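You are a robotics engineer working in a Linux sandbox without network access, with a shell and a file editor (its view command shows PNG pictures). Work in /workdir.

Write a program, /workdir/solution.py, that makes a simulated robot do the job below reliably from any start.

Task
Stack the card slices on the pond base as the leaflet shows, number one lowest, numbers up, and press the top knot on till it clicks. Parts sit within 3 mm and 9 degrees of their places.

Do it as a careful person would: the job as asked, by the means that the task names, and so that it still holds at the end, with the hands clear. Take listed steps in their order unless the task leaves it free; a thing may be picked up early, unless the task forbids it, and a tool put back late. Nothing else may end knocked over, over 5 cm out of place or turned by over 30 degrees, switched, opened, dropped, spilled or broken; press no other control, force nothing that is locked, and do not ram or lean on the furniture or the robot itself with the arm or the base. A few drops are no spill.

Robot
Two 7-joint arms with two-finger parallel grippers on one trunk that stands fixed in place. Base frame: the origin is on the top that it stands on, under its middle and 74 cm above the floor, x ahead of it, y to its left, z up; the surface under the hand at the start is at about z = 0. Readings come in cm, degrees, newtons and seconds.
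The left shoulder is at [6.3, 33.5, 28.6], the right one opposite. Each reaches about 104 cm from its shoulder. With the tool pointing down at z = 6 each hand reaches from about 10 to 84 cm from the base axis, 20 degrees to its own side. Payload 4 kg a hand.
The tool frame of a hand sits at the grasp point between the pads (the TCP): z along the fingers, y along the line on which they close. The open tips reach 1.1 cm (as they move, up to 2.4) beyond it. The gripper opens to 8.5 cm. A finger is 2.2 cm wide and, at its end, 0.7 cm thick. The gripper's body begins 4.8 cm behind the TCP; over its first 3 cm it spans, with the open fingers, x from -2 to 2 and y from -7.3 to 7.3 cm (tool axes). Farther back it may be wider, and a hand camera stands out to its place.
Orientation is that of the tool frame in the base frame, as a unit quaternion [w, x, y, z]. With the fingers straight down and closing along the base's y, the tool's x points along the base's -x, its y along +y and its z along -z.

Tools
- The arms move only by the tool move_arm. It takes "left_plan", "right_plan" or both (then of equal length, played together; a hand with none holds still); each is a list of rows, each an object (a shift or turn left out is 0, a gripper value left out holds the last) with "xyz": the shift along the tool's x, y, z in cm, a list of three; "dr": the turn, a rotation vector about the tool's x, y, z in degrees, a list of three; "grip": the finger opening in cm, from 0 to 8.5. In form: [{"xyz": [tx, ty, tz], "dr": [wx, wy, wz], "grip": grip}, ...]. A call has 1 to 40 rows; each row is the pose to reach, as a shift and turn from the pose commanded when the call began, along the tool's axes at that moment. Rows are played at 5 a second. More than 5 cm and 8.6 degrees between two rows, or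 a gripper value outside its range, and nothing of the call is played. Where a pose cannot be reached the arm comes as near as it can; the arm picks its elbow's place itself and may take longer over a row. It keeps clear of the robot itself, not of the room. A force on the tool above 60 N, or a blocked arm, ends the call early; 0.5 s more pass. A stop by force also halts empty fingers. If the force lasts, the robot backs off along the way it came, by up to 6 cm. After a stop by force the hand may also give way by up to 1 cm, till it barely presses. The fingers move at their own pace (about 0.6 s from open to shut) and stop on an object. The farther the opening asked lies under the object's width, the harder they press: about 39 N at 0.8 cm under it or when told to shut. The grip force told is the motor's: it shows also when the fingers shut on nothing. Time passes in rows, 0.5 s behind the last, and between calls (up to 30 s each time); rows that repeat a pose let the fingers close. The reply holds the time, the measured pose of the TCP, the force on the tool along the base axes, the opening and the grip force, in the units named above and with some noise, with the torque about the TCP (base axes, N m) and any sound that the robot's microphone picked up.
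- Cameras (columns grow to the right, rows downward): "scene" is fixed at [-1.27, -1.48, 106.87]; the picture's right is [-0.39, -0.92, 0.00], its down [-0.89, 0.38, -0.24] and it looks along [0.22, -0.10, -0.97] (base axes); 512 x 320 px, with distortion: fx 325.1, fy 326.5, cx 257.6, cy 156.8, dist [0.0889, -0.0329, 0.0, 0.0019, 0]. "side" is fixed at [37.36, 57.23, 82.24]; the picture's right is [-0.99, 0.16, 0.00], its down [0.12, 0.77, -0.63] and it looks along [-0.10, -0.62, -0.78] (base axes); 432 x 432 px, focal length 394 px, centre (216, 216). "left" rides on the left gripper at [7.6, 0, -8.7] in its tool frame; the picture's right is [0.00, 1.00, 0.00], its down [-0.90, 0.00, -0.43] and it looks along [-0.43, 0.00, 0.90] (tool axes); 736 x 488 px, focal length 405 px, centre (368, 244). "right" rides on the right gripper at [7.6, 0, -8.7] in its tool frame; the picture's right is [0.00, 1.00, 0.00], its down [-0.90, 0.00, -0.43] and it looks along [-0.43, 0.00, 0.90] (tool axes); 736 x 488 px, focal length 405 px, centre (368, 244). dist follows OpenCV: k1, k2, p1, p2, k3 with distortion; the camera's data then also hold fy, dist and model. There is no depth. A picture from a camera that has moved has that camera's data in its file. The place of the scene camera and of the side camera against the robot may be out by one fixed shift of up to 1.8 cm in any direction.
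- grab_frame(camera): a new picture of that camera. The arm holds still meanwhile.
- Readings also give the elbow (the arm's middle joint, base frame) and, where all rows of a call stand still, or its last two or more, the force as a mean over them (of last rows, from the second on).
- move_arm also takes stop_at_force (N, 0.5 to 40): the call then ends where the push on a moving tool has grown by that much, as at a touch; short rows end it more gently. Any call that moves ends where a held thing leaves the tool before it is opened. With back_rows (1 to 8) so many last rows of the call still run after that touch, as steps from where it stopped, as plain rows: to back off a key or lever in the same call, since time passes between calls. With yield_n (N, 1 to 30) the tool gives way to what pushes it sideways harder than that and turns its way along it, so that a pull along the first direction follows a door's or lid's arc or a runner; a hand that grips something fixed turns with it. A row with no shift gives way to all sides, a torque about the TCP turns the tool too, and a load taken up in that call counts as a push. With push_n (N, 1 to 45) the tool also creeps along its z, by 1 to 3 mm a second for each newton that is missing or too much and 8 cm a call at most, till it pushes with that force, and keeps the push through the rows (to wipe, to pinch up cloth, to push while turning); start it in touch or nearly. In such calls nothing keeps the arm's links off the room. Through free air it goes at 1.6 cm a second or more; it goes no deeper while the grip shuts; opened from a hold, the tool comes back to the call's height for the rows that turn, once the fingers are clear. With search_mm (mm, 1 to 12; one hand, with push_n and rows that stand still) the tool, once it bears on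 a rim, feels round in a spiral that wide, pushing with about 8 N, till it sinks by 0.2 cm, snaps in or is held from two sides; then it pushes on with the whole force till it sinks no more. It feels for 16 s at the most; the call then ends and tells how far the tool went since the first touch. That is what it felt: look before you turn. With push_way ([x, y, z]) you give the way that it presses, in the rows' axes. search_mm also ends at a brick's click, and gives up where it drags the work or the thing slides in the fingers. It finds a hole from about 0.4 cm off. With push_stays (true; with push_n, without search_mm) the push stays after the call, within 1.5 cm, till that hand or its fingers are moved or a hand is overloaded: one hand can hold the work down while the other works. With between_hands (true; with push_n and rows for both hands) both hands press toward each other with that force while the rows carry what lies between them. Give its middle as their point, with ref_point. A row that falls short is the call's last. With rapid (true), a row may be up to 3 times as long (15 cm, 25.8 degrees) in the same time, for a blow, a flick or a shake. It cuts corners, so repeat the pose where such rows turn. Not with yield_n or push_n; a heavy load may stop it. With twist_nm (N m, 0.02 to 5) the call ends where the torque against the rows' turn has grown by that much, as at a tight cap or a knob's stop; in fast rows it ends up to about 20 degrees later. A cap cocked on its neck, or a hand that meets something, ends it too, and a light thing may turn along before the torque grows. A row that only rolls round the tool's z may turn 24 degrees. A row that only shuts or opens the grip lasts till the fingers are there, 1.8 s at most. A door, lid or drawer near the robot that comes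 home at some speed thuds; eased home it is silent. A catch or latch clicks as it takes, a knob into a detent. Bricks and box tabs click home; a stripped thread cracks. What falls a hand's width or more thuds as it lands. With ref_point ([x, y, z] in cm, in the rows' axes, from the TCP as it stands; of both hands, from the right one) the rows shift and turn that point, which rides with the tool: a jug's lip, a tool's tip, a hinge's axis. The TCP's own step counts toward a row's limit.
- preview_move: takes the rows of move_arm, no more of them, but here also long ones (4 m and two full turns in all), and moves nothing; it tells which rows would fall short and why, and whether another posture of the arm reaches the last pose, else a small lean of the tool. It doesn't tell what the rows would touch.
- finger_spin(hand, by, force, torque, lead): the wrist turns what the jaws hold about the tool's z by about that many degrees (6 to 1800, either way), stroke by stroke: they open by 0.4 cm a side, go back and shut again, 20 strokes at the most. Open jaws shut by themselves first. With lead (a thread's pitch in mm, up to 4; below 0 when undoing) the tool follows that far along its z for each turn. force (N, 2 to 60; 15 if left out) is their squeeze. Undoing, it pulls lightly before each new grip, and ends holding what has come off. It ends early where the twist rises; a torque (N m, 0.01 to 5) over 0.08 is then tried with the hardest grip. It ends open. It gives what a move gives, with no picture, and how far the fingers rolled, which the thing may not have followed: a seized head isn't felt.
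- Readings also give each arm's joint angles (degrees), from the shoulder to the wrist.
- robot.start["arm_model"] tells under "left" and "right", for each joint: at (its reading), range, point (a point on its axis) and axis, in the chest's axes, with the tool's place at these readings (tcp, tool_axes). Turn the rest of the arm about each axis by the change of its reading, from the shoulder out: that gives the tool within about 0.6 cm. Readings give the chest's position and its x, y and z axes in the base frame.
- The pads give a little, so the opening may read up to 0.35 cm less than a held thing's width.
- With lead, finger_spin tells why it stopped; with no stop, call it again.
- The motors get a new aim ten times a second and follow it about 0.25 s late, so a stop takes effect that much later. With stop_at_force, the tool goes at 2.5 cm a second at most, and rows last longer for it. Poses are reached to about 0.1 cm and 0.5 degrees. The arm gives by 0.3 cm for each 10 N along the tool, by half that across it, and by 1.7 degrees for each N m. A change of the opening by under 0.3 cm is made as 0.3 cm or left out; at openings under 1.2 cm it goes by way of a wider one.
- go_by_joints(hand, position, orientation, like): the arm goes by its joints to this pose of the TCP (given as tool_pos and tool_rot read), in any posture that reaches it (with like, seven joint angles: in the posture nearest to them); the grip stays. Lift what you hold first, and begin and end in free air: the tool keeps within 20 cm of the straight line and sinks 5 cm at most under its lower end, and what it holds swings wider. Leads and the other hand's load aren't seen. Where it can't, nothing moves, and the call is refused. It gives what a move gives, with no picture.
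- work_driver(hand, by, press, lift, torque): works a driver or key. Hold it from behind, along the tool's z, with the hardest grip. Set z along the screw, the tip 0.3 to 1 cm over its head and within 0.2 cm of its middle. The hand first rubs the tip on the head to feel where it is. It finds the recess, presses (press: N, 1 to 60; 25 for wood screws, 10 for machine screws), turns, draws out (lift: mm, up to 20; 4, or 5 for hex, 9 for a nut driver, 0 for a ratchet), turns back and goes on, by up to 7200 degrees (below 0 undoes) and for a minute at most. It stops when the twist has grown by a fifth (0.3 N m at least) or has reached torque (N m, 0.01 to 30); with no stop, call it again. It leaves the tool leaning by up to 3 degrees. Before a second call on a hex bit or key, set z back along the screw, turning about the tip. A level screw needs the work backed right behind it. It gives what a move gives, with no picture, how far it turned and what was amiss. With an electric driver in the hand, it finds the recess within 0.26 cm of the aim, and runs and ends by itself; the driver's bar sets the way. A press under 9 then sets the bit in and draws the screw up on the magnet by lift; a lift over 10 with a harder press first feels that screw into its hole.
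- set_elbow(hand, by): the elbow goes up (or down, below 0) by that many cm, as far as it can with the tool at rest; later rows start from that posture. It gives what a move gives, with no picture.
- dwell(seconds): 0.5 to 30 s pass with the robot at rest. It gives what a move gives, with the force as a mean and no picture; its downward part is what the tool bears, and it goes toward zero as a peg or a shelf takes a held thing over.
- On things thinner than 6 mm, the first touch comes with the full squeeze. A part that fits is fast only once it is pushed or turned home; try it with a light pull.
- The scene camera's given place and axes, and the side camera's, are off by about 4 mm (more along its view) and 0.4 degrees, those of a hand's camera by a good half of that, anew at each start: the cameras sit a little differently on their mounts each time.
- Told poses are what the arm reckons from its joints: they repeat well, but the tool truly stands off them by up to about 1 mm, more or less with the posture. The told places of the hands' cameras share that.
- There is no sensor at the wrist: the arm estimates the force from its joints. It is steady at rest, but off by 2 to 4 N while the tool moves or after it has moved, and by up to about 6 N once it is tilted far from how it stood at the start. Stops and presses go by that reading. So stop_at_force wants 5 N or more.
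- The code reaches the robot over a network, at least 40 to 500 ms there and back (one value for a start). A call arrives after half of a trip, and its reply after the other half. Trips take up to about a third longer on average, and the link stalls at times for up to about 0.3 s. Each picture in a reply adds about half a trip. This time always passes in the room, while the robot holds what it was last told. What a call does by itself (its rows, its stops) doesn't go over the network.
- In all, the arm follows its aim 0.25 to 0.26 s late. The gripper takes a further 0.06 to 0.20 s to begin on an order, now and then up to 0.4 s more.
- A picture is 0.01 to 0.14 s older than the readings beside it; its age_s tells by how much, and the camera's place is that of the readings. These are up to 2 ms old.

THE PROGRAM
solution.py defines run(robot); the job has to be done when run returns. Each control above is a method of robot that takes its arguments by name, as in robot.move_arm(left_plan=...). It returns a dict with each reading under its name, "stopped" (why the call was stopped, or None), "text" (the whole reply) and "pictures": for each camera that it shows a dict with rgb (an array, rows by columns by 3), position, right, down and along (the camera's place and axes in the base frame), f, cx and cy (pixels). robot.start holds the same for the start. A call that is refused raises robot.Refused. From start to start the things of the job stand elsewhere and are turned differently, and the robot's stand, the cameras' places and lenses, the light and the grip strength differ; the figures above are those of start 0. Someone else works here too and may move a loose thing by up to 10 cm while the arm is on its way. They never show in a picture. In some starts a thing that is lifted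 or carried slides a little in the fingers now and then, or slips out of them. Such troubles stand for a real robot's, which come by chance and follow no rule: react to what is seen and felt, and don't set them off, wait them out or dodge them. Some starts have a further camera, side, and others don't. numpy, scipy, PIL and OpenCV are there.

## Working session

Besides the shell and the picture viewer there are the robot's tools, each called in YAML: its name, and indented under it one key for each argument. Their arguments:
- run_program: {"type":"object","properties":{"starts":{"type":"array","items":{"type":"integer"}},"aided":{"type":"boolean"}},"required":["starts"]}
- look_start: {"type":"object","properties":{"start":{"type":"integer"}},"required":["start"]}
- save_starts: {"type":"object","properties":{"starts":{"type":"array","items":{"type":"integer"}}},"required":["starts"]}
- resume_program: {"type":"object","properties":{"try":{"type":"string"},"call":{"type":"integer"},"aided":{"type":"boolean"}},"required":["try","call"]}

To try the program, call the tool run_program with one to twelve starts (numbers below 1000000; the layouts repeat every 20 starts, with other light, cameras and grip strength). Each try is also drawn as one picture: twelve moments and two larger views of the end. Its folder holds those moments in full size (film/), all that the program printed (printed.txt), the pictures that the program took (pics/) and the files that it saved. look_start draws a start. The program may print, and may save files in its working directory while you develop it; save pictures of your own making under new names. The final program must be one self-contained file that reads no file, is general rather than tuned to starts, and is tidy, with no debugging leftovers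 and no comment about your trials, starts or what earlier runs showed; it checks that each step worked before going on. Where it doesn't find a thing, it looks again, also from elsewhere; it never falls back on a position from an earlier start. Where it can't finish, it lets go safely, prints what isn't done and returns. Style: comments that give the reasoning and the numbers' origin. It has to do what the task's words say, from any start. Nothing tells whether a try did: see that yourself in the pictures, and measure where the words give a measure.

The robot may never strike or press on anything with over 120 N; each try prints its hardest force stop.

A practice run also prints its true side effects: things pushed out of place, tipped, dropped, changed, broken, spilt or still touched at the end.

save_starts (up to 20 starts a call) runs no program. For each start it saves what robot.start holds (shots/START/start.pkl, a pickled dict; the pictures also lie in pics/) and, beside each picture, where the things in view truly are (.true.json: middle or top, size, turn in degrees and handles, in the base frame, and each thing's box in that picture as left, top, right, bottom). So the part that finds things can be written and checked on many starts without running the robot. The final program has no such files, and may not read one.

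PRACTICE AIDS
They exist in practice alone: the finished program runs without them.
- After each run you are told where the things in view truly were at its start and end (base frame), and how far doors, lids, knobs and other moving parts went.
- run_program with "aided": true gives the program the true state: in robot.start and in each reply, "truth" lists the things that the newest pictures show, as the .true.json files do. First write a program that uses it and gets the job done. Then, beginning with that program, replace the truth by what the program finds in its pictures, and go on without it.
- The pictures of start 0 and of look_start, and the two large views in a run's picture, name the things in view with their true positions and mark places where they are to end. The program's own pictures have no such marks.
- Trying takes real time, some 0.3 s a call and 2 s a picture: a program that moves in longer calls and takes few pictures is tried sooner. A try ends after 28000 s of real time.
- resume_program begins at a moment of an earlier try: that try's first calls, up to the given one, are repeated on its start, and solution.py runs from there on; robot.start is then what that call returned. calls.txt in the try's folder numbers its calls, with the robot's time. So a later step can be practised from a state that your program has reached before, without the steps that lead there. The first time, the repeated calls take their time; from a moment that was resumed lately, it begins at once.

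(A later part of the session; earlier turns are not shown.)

View /workdir/tmp/m.png

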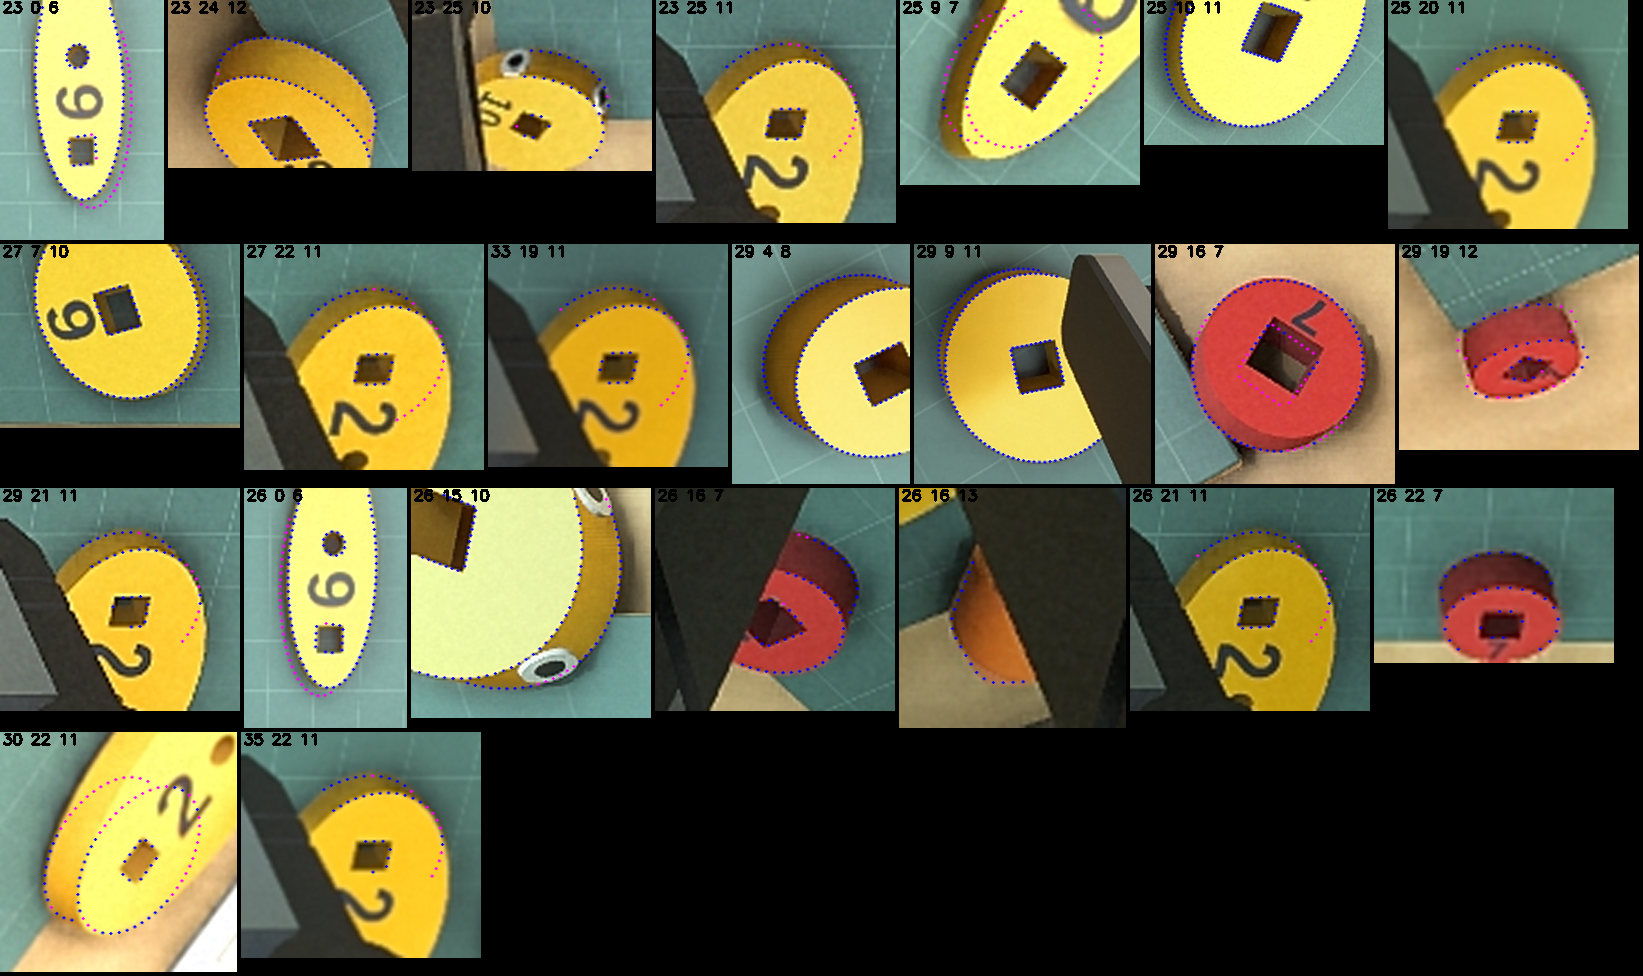

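```bash
cd /workdir && ls . parts dev tmp runs && cat parts/10_geom.py parts/20_kit.py
```

```text
.:
dev
parts
pics
runs
shots
solution.py
start0
tmp

dev:
__pycache__
arm0.py
lib.py
load.py
vis.py

parts:
10_geom.py
20_kit.py
30_view.py
40_find.py
50_world.py
60_arm.py
70_plan.py

runs:
002_start0
003_start0
004_start23
004_start29
005_start25
005_start26
005_start27
005_start30
005_start33
005_start35

tmp:
T.pkl
a.py
bad0.pkl
bad1.pkl
base1.py
base2.py
cal.py
cal0.pkl
det1.py
det2.py
fin1.py
fin2.py
fin3.py
hand1.py
knot1.py
leaf1.py
leaf2.py
m.png
m2.png
m3.png
mont.py
o0
o1
ov.py
ov0.png
ov1.png
plan1.py
prof
shape.py
shape2.py
tab.py
import copy
import heapq

import cv2
import numpy as np
from scipy.spatial.transform import Rotation

# --------------------------------------------------------------------------
# Geometry. Lengths are in cm, angles in degrees, poses are 4 x 4 matrices.
# --------------------------------------------------------------------------

UP = np.array([0.0, 0.0, 1.0])


def pose(p=(0, 0, 0), rot=np.eye(3)):
    T = np.eye(4)
    T[:3, :3], T[:3, 3] = rot, p
    return T


def shift(x=0.0, y=0.0, z=0.0):
    return pose((x, y, z))


def turn(axis, degrees):
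    """A turn about the x, y or z axis."""
    i, j = {"x": (1, 2), "y": (2, 0), "z": (0, 1)}[axis]
    c, s = np.cos(np.radians(degrees)), np.sin(np.radians(degrees))
    T = np.eye(4)
    T[i, i], T[i, j], T[j, i], T[j, j] = c, -s, s, c
    return T


def rotation(vector):
    """The matrix of a rotation vector in radians."""
    return cv2.Rodrigues(np.asarray(vector, float))[0]


def rotvec(rot):
    return Rotation.from_matrix(rot).as_rotvec()


def inv(T):
    return pose(-T[:3, :3].T @ T[:3, 3], T[:3, :3].T)


def apply(T, points):
    return np.asarray(points) @ T[:3, :3].T + T[:3, 3]


def unit(v):
    return v / np.maximum(np.linalg.norm(v, axis=-1, keepdims=True), 1e-9)


def gap(A, B):
    """Distance and angle between two poses."""
    cos = (np.trace(A[:3, :3].T @ B[:3, :3]) - 1) / 2
    return np.linalg.norm(A[:3, 3] - B[:3, 3]), np.degrees(np.arccos(np.clip(cos, -1, 1)))


def tilt_of(T):
    return np.degrees(np.arccos(np.clip(T[2, 2], -1, 1)))


def yaw_of(T):
    return np.degrees(np.arctan2(T[1, 0], T[0, 0]))


def wrap(degrees):
    return (degrees + 180) % 360 - 180


def between(A, B, share):
    """The pose that far along the straight way from A to B."""
    rot = A[:3, :3] @ rotation(share * rotvec(A[:3, :3].T @ B[:3, :3]))
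    return pose(A[:3, 3] + share * (B[:3, 3] - A[:3, 3]), rot)


def ring(a, b, z=0.0, x=0.0, n=48):
    """Points on a level ellipse with half axes a and b, anticlockwise."""
    t = np.arange(n) * 2 * np.pi / n
    return np.c_[x + a * np.cos(t), b * np.sin(t), np.full(n, z)]


def rectangle(a, b, z=0.0):
    return np.array([[a, -b, z], [a, b, z], [-a, b, z], [-a, -b, z]], float)


DOWN = np.diag([-1.0, 1.0, -1.0, 1.0])  # fingers down, camera on the robot's side


def hand_pose(p, yaw, pitch=0.0):
    return pose(p) @ turn("z", yaw) @ turn("y", pitch) @ DOWN

# --------------------------------------------------------------------------
# The kit, measured in close pictures. A part's frame has its origin on the
# post's axis in the part's underside, z up and x towards the duck's tail.
# --------------------------------------------------------------------------

THICK = 1.0                          # of every slice
SQUARE, ROUND, HOLE_GAP = 0.54, 0.445, 3.6  # half side, radius, distance of the holes
# Body slices: the oval's middle and half axes, and the tail's tip (0: no tail).
BODY = {1: (2.3, 3.7, 2.0, 0), 2: (2.4, 4.7, 2.6, 0), 3: (2.6, 5.4, 2.9, 0),
        4: (2.7, 5.5, 2.8, 9.0), 5: (2.7, 5.1, 2.4, 9.6), 6: (2.5, 4.4, 1.8, 10.0)}
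DISC = {7: 1.5, 8: 1.9, 9: 2.3, 10: 2.4, 11: 2.2, 12: 1.65}  # radii
TAIL_RADIUS = 0.3
BEAK, EYES, KNOT = 9, 10, 13
SLICES, PARTS = range(1, KNOT), range(1, KNOT + 1)
BEAK_SHAPE = (1.4, 1.1, 0.85, -2.55)   # half axes, height and middle of the beak's oval
KNOT_RADIUS, KNOT_SHOULDER, KNOT_TIP, KNOT_HEIGHT = 0.88, 1.42, 0.32, 2.2
# The base's frame lies in the pond's top, at the foot of the square post.
POND = (8.8, 6.4, 2.2, 2.8)          # half axes, thickness and middle
POST, POST_HEIGHT, CHAMFER = 0.5, 12.1, 0.38
PEG, PEG_TOP = 0.34, 13.1
DOWEL, DOWEL_TOP = 0.39, 6.0
BOARD = (15.5, 33.0, 0.9)            # half sides and thickness
# The leaflet's frame lies in the middle of its front foot, with x away from the reader.
LEAFLET_HALF, LEAFLET_FOOT, LEAFLET_HEIGHT, LEAFLET_LEAN, LEAFLET_DEPTH = 21.0, 0.5, 26.5, 30.0, 19.3


def slice_rim(number):
    """The outline of a slice's underside."""
    if number in DISC:
        return ring(DISC[number], DISC[number])
    middle, a, b, tip = BODY[number]
    points = ring(a, b, x=middle, n=96)
    if tip:
        points = np.r_[points, ring(TAIL_RADIUS, TAIL_RADIUS, x=tip - TAIL_RADIUS, n=16)]
    return points[cv2.convexHull(points[:, :2].astype(np.float32), returnPoints=False)[:, 0]]


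def spaced(loop, step):
    """Points at even steps round a closed loop."""
    loop = np.r_[loop, loop[:1]]
    way = np.r_[0, np.cumsum(np.linalg.norm(np.diff(loop, axis=0), axis=1))]
    at = np.linspace(0, way[-1], int(np.ceil(way[-1] / step)), endpoint=False)
    return np.stack([np.interp(at, way, column) for column in loop.T], 1)


def outwards(loop):
    """The normals of a level loop that runs anticlockwise."""
    return unit(np.cross(np.roll(loop, -1, 0) - np.roll(loop, 1, 0), UP))


RIM = {number: slice_rim(number) for number in SLICES}
POND_RIM = ring(POND[0], POND[1], 0, POND[3], 96)
ARROW = np.array([[-5.0, 0, 0], [-3.0, 1.0, 0], [-3.0, -1.0, 0]])  # printed on the pond


def knot_solid():
    return np.r_[ring(KNOT_RADIUS, KNOT_RADIUS), ring(KNOT_RADIUS, KNOT_RADIUS, KNOT_SHOULDER),
                 ring(KNOT_TIP, KNOT_TIP, KNOT_HEIGHT)]


def beak_solid():
    a, b, height, middle = BEAK_SHAPE
    return np.r_[ring(a, b, 0, middle, 24), ring(a, b, height, middle, 24)]


def solids_of(number):
    """A part as convex solids, each given by its corners."""
    if number == KNOT:
        return [knot_solid()]
    plate = np.r_[RIM[number], RIM[number] + THICK * UP]
    return [plate, beak_solid()] if number == BEAK else [plate]


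def post_solids():
    """The square post, the peg on it and the dowel; their ends are chamfered."""
    post = np.r_[rectangle(POST, POST), rectangle(POST, POST, POST_HEIGHT - CHAMFER),
                 rectangle(POST - 0.11, POST - 0.11, POST_HEIGHT)]
    peg = np.r_[ring(PEG, PEG, POST_HEIGHT, n=24), ring(PEG, PEG, PEG_TOP - 0.13, n=24),
                ring(PEG - 0.13, PEG - 0.13, PEG_TOP, n=24)]
    dowel = np.r_[ring(DOWEL, DOWEL, 0, HOLE_GAP, 24), ring(DOWEL, DOWEL, DOWEL_TOP - CHAMFER, HOLE_GAP, 24),
                  ring(DOWEL - 0.14, DOWEL - 0.14, DOWEL_TOP, HOLE_GAP, 24)]
    return [post, peg, dowel]


def pond_solid():
    return np.r_[POND_RIM, POND_RIM - POND[2] * UP]


def leaflet_face(height=LEAFLET_HEIGHT):
    """The corners of the printed sheet, up to that height."""
    back = (height - LEAFLET_FOOT) * np.tan(np.radians(LEAFLET_LEAN))
    return np.array([[0, LEAFLET_HALF, LEAFLET_FOOT], [0, -LEAFLET_HALF, LEAFLET_FOOT],
                     [back, -LEAFLET_HALF, height], [back, LEAFLET_HALF, height]])


def leaflet_solid():
    return np.r_[leaflet_face(), rectangle(LEAFLET_DEPTH / 2, LEAFLET_HALF) + [LEAFLET_DEPTH / 2, 0, 0]]


def middle_of(number):
    return np.array([BODY[number][0] if number in BODY else 0.0, 0.0,
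                     KNOT_HEIGHT / 2 if number == KNOT else THICK / 2])


# --------------------------------------------------------------------------
# The hand, in the tool frame: from the robot's description and from pictures
# of one hand taken by the other.
# --------------------------------------------------------------------------

PAD_HALF, PAD_LENGTH, PAD_THICK, PAD_RUBBER = 1.1, 3.75, 0.65, 0.145
FULL_OPEN = 8.5
MOUNT = pose((7.6, 0, -8.7), np.array([[0, 1, 0], [-0.9028, 0, -0.4301], [-0.4301, 0, 0.9028]]).T)


def tip_reach(opening):
    """How far the finger tips stand beyond the TCP: each finger swings on a 5.7 cm link."""
    return np.sqrt(5.7**2 - (opening / 2 - 0.57)**2) - 3.27


def block(low, high):
    """The 8 corners of a solid between two rectangles, each (x0, x1, y0, y1, z)."""
    return np.array([[r[i], r[2 + j], r[4]] for r in (low, high) for i in (0, 1) for j in (0, 1)], float)


def finger_blocks(opening):
    h, t, w = opening / 2, tip_reach(opening), PAD_HALF
    one = [block((-w, w, h, h + PAD_THICK, t), (-w, w, h, h + PAD_THICK, t - 0.6)),
           block((-w, w, h, h + 1.35, t - 0.6), (-w, w, h, h + 1.45, t - 3.6)),
           block((-1.4, 1.4, h, h + 1.6, t - 3.6), (-1.5, 1.5, h, h + 3.3, t - 4.4)),
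           block((-1.5, 1.5, h, h + 3.3, t - 4.4), (-1.9, 1.9, 0.3 + 0.12 * h, 6.8 + 0.12 * h, -7.2))]
    return one + [b * [1, -1, 1] for b in one]


HAND_BODY = [block((-2.1, 2.1, -4.0, 4.0, -4.9), (-2.2, 2.2, -7.3, 7.3, -8.0)),      # palm and knuckles
             block((-2.2, 2.2, -7.3, 7.3, -8.0), (-4.1, 4.1, -5.0, 5.0, -10.2)),
             block((-4.2, 4.2, -4.2, 4.2, -10.2), (-5.2, 5.2, -5.2, 5.2, -36.0)),    # wrist
             block((-5.8, -3.0, -2.0, 2.0, -8.2), (-5.8, -3.0, -2.0, 2.0, -12.6)),   # plug
             block((6.1, 10.2, -1.8, 1.8, -8.0), (3.0, 10.2, -1.8, 1.8, -13.0)),     # camera
             block((0.0, 7.7, -5.0, 5.0, -13.4), (0.0, 7.7, -5.0, 5.0, -17.6))]      # the arm's own sensor head
```

```bash
cd /workdir && cat parts/30_view.py
```

```text
# --------------------------------------------------------------------------
# Seeing: known shapes are fitted to the edges in the hand cameras' pictures.
# Colours wash out under the lamps, but edges stay where they are.
# --------------------------------------------------------------------------

class View:
    """A hand camera's picture, with the camera's place corrected by the arm's calibration."""

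    def __init__(self, picture, mount, opening):
        self.mount = mount
        self.image = picture["rgb"].astype(np.float32)
        self.size = np.array(self.image.shape[1::-1])
        self.f = picture["f"]
        self.centre = np.array([picture["cx"], picture["cy"]]) - 0.5  # pixel 0 spans 0 to 1
        told = pose(picture["position"], np.c_[picture["right"], picture["down"], picture["along"]])
        self.tool = told @ inv(MOUNT)
        self.camera = self.tool @ mount
        self.eye = self.camera[:3, 3]
        self.opening = opening
        self.hidden = np.zeros(self.image.shape[:2], np.uint8)
        self.hide([apply(self.tool, b) for b in finger_blocks(opening)])

    def from_tool(self):
        """The same picture with the tool frame for its world: a held part stands still in it."""
        view = copy.copy(self)
        view.tool, view.camera, view.eye = np.eye(4), self.mount, self.mount[:3, 3]
        view.hidden = view.cover(finger_blocks(self.opening))
        return view

    def project(self, points):
        local = (points - self.eye) @ self.camera[:3, :3]
        return self.f * local[..., :2] / np.maximum(local[..., 2:], 0.3) + self.centre

    def ray(self, pixel):
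        return unit(self.camera[:3, :3] @ np.r_[(pixel - self.centre) / self.f, 1])

    def cast(self, pixels, height):
        """Where the pixels' rays meet a level plane."""
        pixels = np.asarray(pixels, float)
        rays = np.concatenate([(pixels - self.centre) / self.f, np.ones_like(pixels[..., :1])], -1)
        rays = rays @ self.camera[:3, :3].T
        return self.eye + rays * (height - self.eye[2]) / np.minimum(rays[..., 2:], -1e-3)

    def scale(self, point):
        """Pixels per cm at a point."""
        return self.f / max((point - self.eye) @ self.camera[:3, 2], 1.0)

    def cover(self, solids, margin=2):
        """The pixels that convex solids cover."""
        mask = np.zeros_like(self.hidden)
        for solid in solids:
            hull = cv2.convexHull(np.round(self.project(solid)).astype(np.int32))
            cv2.fillConvexPoly(mask, hull, 1)
            cv2.polylines(mask, [hull], True, 1, 2 * margin)
        return mask

    def hide(self, solids):
        self.hidden |= self.cover(solids)

    def shows(self, pixels, mask=None):
        """Which pixels lie in the picture and outside a mask (by default: the hidden ones)."""
        index = np.round(pixels).astype(int)
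        inner = np.clip(index, 3, self.size - 4)
        mask = self.hidden if mask is None else mask
        return (index == inner).all(-1) & (mask[inner[..., 1], inner[..., 0]] == 0)

    def sample(self, pixels, image=None):
        image = self.image if image is None else image
        flat = pixels.reshape(-1, pixels.shape[-2], 2).astype(np.float32)
        values = cv2.remap(image, flat, None, cv2.INTER_LINEAR, borderMode=cv2.BORDER_REPLICATE)
        return values.reshape(pixels.shape[:-1] + image.shape[2:])


class Edge:
    """Points along an edge, with its normals in the picture, from the thing outwards."""

    def __init__(self, points, normals, kind, weight=1.0):
        self.points, self.normals, self.kind, self.weight = points, normals, kind, weight

    def where(self, keep):
        return Edge(self.points[keep], self.normals[keep], self.kind, self.weight)


def along_loop(view, loop, kind, hole=False, weight=1.0, most=110):
    """Points some 3 pixels apart round a closed loop, sparing its sharp corners."""
    pixels = view.project(loop)
    steps = np.roll(pixels, -1, 0) - pixels
    lengths = np.linalg.norm(steps, axis=1) + 1e-9
    ends = np.cumsum(lengths)
    count = int(np.clip(ends[-1] / 3, 12, most))
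    at = (np.arange(count) + 0.5) * ends[-1] / count
    i = np.searchsorted(ends, at)
    rest = ends[i] - at
    points = np.roll(loop, -1, 0)[i] + (rest / lengths[i])[:, None] * (loop - np.roll(loop, -1, 0))[i]
    area = np.sum(pixels[:, 0] * steps[:, 1] - pixels[:, 1] * steps[:, 0])
    normals = (steps / lengths[:, None])[:, ::-1] * [1, -1] * np.sign(area) * (-1 if hole else 1)
    sharp = np.sum(normals * np.roll(normals, -1, 0), 1) < 0.6
    clear = ~(sharp[i] & (rest < 1.5)) & ~(sharp[i - 1] & (lengths[i] - rest < 1.5))
    return Edge(points, normals[i], kind, weight).where(clear)


def silhouette(view, solid, kind, **options):
    corners = cv2.convexHull(view.project(solid).astype(np.float32), returnPoints=False)[:, 0]
    return along_loop(view, solid[corners], kind, **options)


def outside(view, edge, solids):
    """The part of an edge that other solids don't cover."""
    keep = np.ones(len(edge.points), bool)
    pixels = view.project(edge.points)
    for solid in solids:
        hull = cv2.convexHull(view.project(solid).astype(np.float32))[:, 0]
        normals = unit((np.roll(hull, -1, 0) - hull)[:, ::-1] * [1, -1])
        keep &= (pixels @ normals.T - np.sum(hull * normals, 1)).max(1) > 2
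    return edge.where(keep)


def edge_strength(profiles, kind):
    """How much each place on the colour profiles across an edge looks like that kind of edge."""
    smooth = (profiles[:, :-2] + profiles[:, 1:-1] + profiles[:, 2:]) / 3
    inner, outer = smooth[:, :-4], smooth[:, 4:]
    step = outer - inner
    red, green, blue = step[..., 0], step[..., 1], step[..., 2]
    size = np.linalg.norm(step, axis=-1)
    if kind == "face":   # out of a slice's lit face: nothing is much redder than it
        lit = inner[..., 0] / (inner[..., 0].max(1, keepdims=True) + 1)
        return size * lit**2 * np.clip(1 - 2.5 * red / (size + 1), 0, 1)
    if kind == "warm":   # out of yellow card or bare wood
        return np.maximum(blue - red, 0)
    if kind == "orange":
        return np.maximum(green + 0.3 * blue - red, 0) * 1.5
    if kind == "cool":   # out of the blue pond, the green board or the white leaflet
        return np.maximum(red - blue, 0)
    if kind == "pond":   # out of the pond's lit top, the bluest thing there is
        return np.maximum(-blue, 0)
    if kind == "dark":
        return np.maximum(red + green + blue, 0) / 2
    if kind == "light":
        return np.maximum(-red - green - blue, 0) / 2
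    return size


def find_edge(view, edge, reach):
    """Look along the normals, up to reach pixels. Gives the offsets and how clear each is."""
    half = int(np.ceil(2 * reach)) + 4
    offsets = np.arange(-half, half + 1) / 2
    pixels = view.project(edge.points)[:, None] + edge.normals[:, None] * offsets[:, None]
    side = edge.normals[:, None, ::-1] * [0.7, -0.7]
    strength = edge_strength((view.sample(pixels + side) + view.sample(pixels - side)) / 2, edge.kind)
    offsets = offsets[3:-3]
    before, middle, after = strength[:, :-2], strength[:, 1:-1], strength[:, 2:]
    peaks = np.where((middle >= before) & (middle > after), middle, 0)
    best = np.argmax(np.sqrt(peaks) * np.exp(-0.5 * (offsets[1:-1] / reach)**2), 1)
    before, peak, after = (a[np.arange(len(best)), best] for a in (before, peaks, after))
    fine = (before - after) / np.minimum(2 * (before + after - 2 * peak), -1e-6)
    # Grain alone makes steps of up to 6 grey levels; from 25 on an edge is beyond doubt.
    return offsets[1:-1][best] + np.clip(fine, -0.5, 0.5) / 2, np.clip((peak - 6) / 19, 0, 1)


class Fit:
    """A fitted pose. Score: the share of the edges in view that were found in their place."""

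    def __init__(self, T, score, seen):
        self.pose, self.score, self.seen = T, score, seen


def fit(edges_of, T, views, spread, reach=0.4, rounds=6, expected=None, pivot=(0, 0, 0)):
    """Move the pose T until the edges that edges_of(view, T) gives lie on those in the views.

    spread: how far the pose may be from the expected one, as three shifts (cm) and three
    turns (degrees) along and about the base axes, or those of a matrix given with them.
    reach: how far (cm) the first round looks. The last ones look 2 pixels far.
    """
    expected = T if expected is None else expected
    spread, axes = spread if len(spread) == 2 else (spread, np.eye(3))
    prior = np.kron(np.eye(2), axes.T) / np.r_[spread[:3], np.radians(spread[3:])][:, None]
    for stage in range(rounds + 1):
        centre = apply(T, pivot)
        off = np.r_[apply(expected, pivot) - centre, rotvec(expected[:3, :3] @ T[:3, :3].T)]
        normal, right = prior.T @ prior, prior.T @ prior @ off
        scores, seen = [], []
        for view in views:
            first = max(reach * view.scale(centre), 2.0)
            pixels = first * (2 / first)**min(1, stage / max(rounds - 1, 1))
            found = shown = total = 1e-6
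            for edge in edges_of(view, T):
                total += edge.weight * len(edge.points)
                edge = edge.where(view.shows(view.project(edge.points)))
                if not len(edge.points):
                    continue
                offset, clear = find_edge(view, edge, pixels)
                shown += edge.weight * len(offset)
                found += edge.weight * np.sum(clear / (1 + (offset / 0.9)**4))
                local = (edge.points - view.eye) @ view.camera[:3, :3]
                slope = np.c_[edge.normals, -np.sum(edge.normals * local[:, :2], 1) / local[:, 2]]
                slope = (slope * view.f / local[:, 2:]) @ view.camera[:3, :3].T
                rows = np.c_[slope, np.cross(edge.points - centre, slope)]
                # Far offsets count less (Cauchy). Neighbours share their errors, hence the 1 / 4.
                weight = edge.weight * clear / (1 + (offset / (0.35 * pixels))**2) / (0.35 * pixels)**2 / 4
                normal = normal + rows.T @ (rows * weight[:, None])
                right = right + rows.T @ (weight * offset)
            scores.append(found / shown)
            seen.append(shown / total)
        if stage < rounds:
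            step = np.linalg.solve(normal, right)
            T = pose(centre + step[:3], rotation(step[3:])) @ pose(-centre) @ T
    return Fit(T, np.array(scores), np.array(seen))


def slice_edges(number, plain=False):
    """A slice's rim, its wall's foot where that shows and, unless plain, its holes and beak."""
    rim = RIM[number]
    holes = [rectangle(SQUARE, SQUARE, THICK)]
    if number in BODY:
        holes.append(ring(ROUND, ROUND, THICK, HOLE_GAP, 24))

    def edges_of(view, T):
        face = apply(T, rim + THICK * UP)
        foot = outside(view, along_loop(view, apply(T, rim), "warm", weight=0.3), [face])
        edges = [along_loop(view, face, "face")]
        if not plain:
            edges += [along_loop(view, apply(T, hole), "face", hole=True, weight=1.5) for hole in holes]
        if number == BEAK and not plain:
            beak = apply(T, beak_solid())
            foot = outside(view, foot, [beak])
            edges.append(outside(view, silhouette(view, beak, "orange", weight=0.5), [face, apply(T, rim)]))
        return edges + [foot]
    return edges_of


def knot_edges(view, T):
    return [silhouette(view, apply(T, knot_solid()), "orange")]


def base_edges(stack):
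    """The edges of the base that show, with the first so many slices on it."""
    def edges_of(view, T):
        post, peg, dowel = (apply(T, s) for s in post_solids())
        pile = [apply(T @ shift(z=(n - 1) * THICK), s) for n in range(1, stack + 1) for s in solids_of(n)]
        level = apply(T, UP * stack * THICK)[2] + 0.5
        pond = along_loop(view, apply(T, POND_RIM), "pond", most=160)
        edges = [outside(view, pond, [post, peg, dowel] + pile)]
        tip = silhouette(view, peg, "any", weight=1.5)
        edges.append(outside(view, tip, [post]))
        for solid, others in ((post, [peg]), (dowel, [post, peg])):
            edge = outside(view, silhouette(view, solid, "any", most=160), others)
            edges.append(edge.where(edge.points[:, 2] > level))
        if stack:
            top = T @ shift(z=(stack - 1) * THICK)
            edges.append(outside(view, slice_edges(stack)(view, top)[0], [post, peg]))
        return edges
    return edges_of


def board_edges(view, T):
    return [along_loop(view, apply(T, spaced(rectangle(*BOARD), 2.0)), "cool", most=300)]


def leaflet_edges(view, T):
    """The sheet's lower edge and the lower halves of its sides."""
    edge = along_loop(view, apply(T, spaced(leaflet_face(13.0), 2.0)), "cool", most=300)
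    return [edge.where(edge.points[:, 2] < 12.0)]


def finger_edges(view, T):
    """The edges of both pads that the hand's own camera sees."""
    h, t, w = view.opening / 2, tip_reach(view.opening), PAD_HALF
    root, metal, back = t - PAD_LENGTH, h + PAD_RUBBER, h + PAD_THICK
    # From, to, a direction out of the first-named side, and what that side is.
    lines = [((-w, h, root + 0.2), (-w, h, t - 0.5), (-1, 0, 0), "dark", 20),
             ((0.6, h, t), (-0.6, h, t), (0, 0, 1), "dark", 10),
             ((w - 0.25, h, t), (w - 0.25, back - 0.15, t), (0, 0, 1), "dark", 6),
             ((w, metal, root + 0.2), (w, metal, t - 0.5), (0, -1, 0), "light", 20),
             ((w, back, root + 0.2), (w, back, t - 1.2), (0, 1, 0), "light", 16),
             ((w, metal + 0.1, root), (w, back - 0.1, root), (0, 0, -1), "light", 6)]
    edges = []
    for mirror in ([1, 1, 1], [1, -1, 1]):
        for start, end, out, kind, count in lines:
            points = np.linspace(start, end, count)
            pixels, beyond = (view.project(apply(T, p * mirror)) for p in (points, points + 0.01 * np.array(out)))
            normal = unit((pixels[-1] - pixels[0])[::-1] * [1, -1])
            normal = normal * np.sign(normal @ (beyond[0] - pixels[0]))
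            edges.append(Edge(apply(T, points * mirror), np.tile(normal, (count, 1)), kind))
    return edges


def camera_mount(picture, opening):
    """Where a hand's camera really sits, from where it sees the fingers. It is told to about 2 mm and 0.25 degrees."""
    view = View(picture, MOUNT, opening).from_tool()
    view.hidden[:] = 0
    found = fit(finger_edges, np.eye(4), [view], (0.2, 0.2, 0.2, 0.25, 0.25, 0.25), 0.45, 10, pivot=MOUNT[:3, 3])
    return inv(found.pose) @ MOUNT, found.score[0]
```

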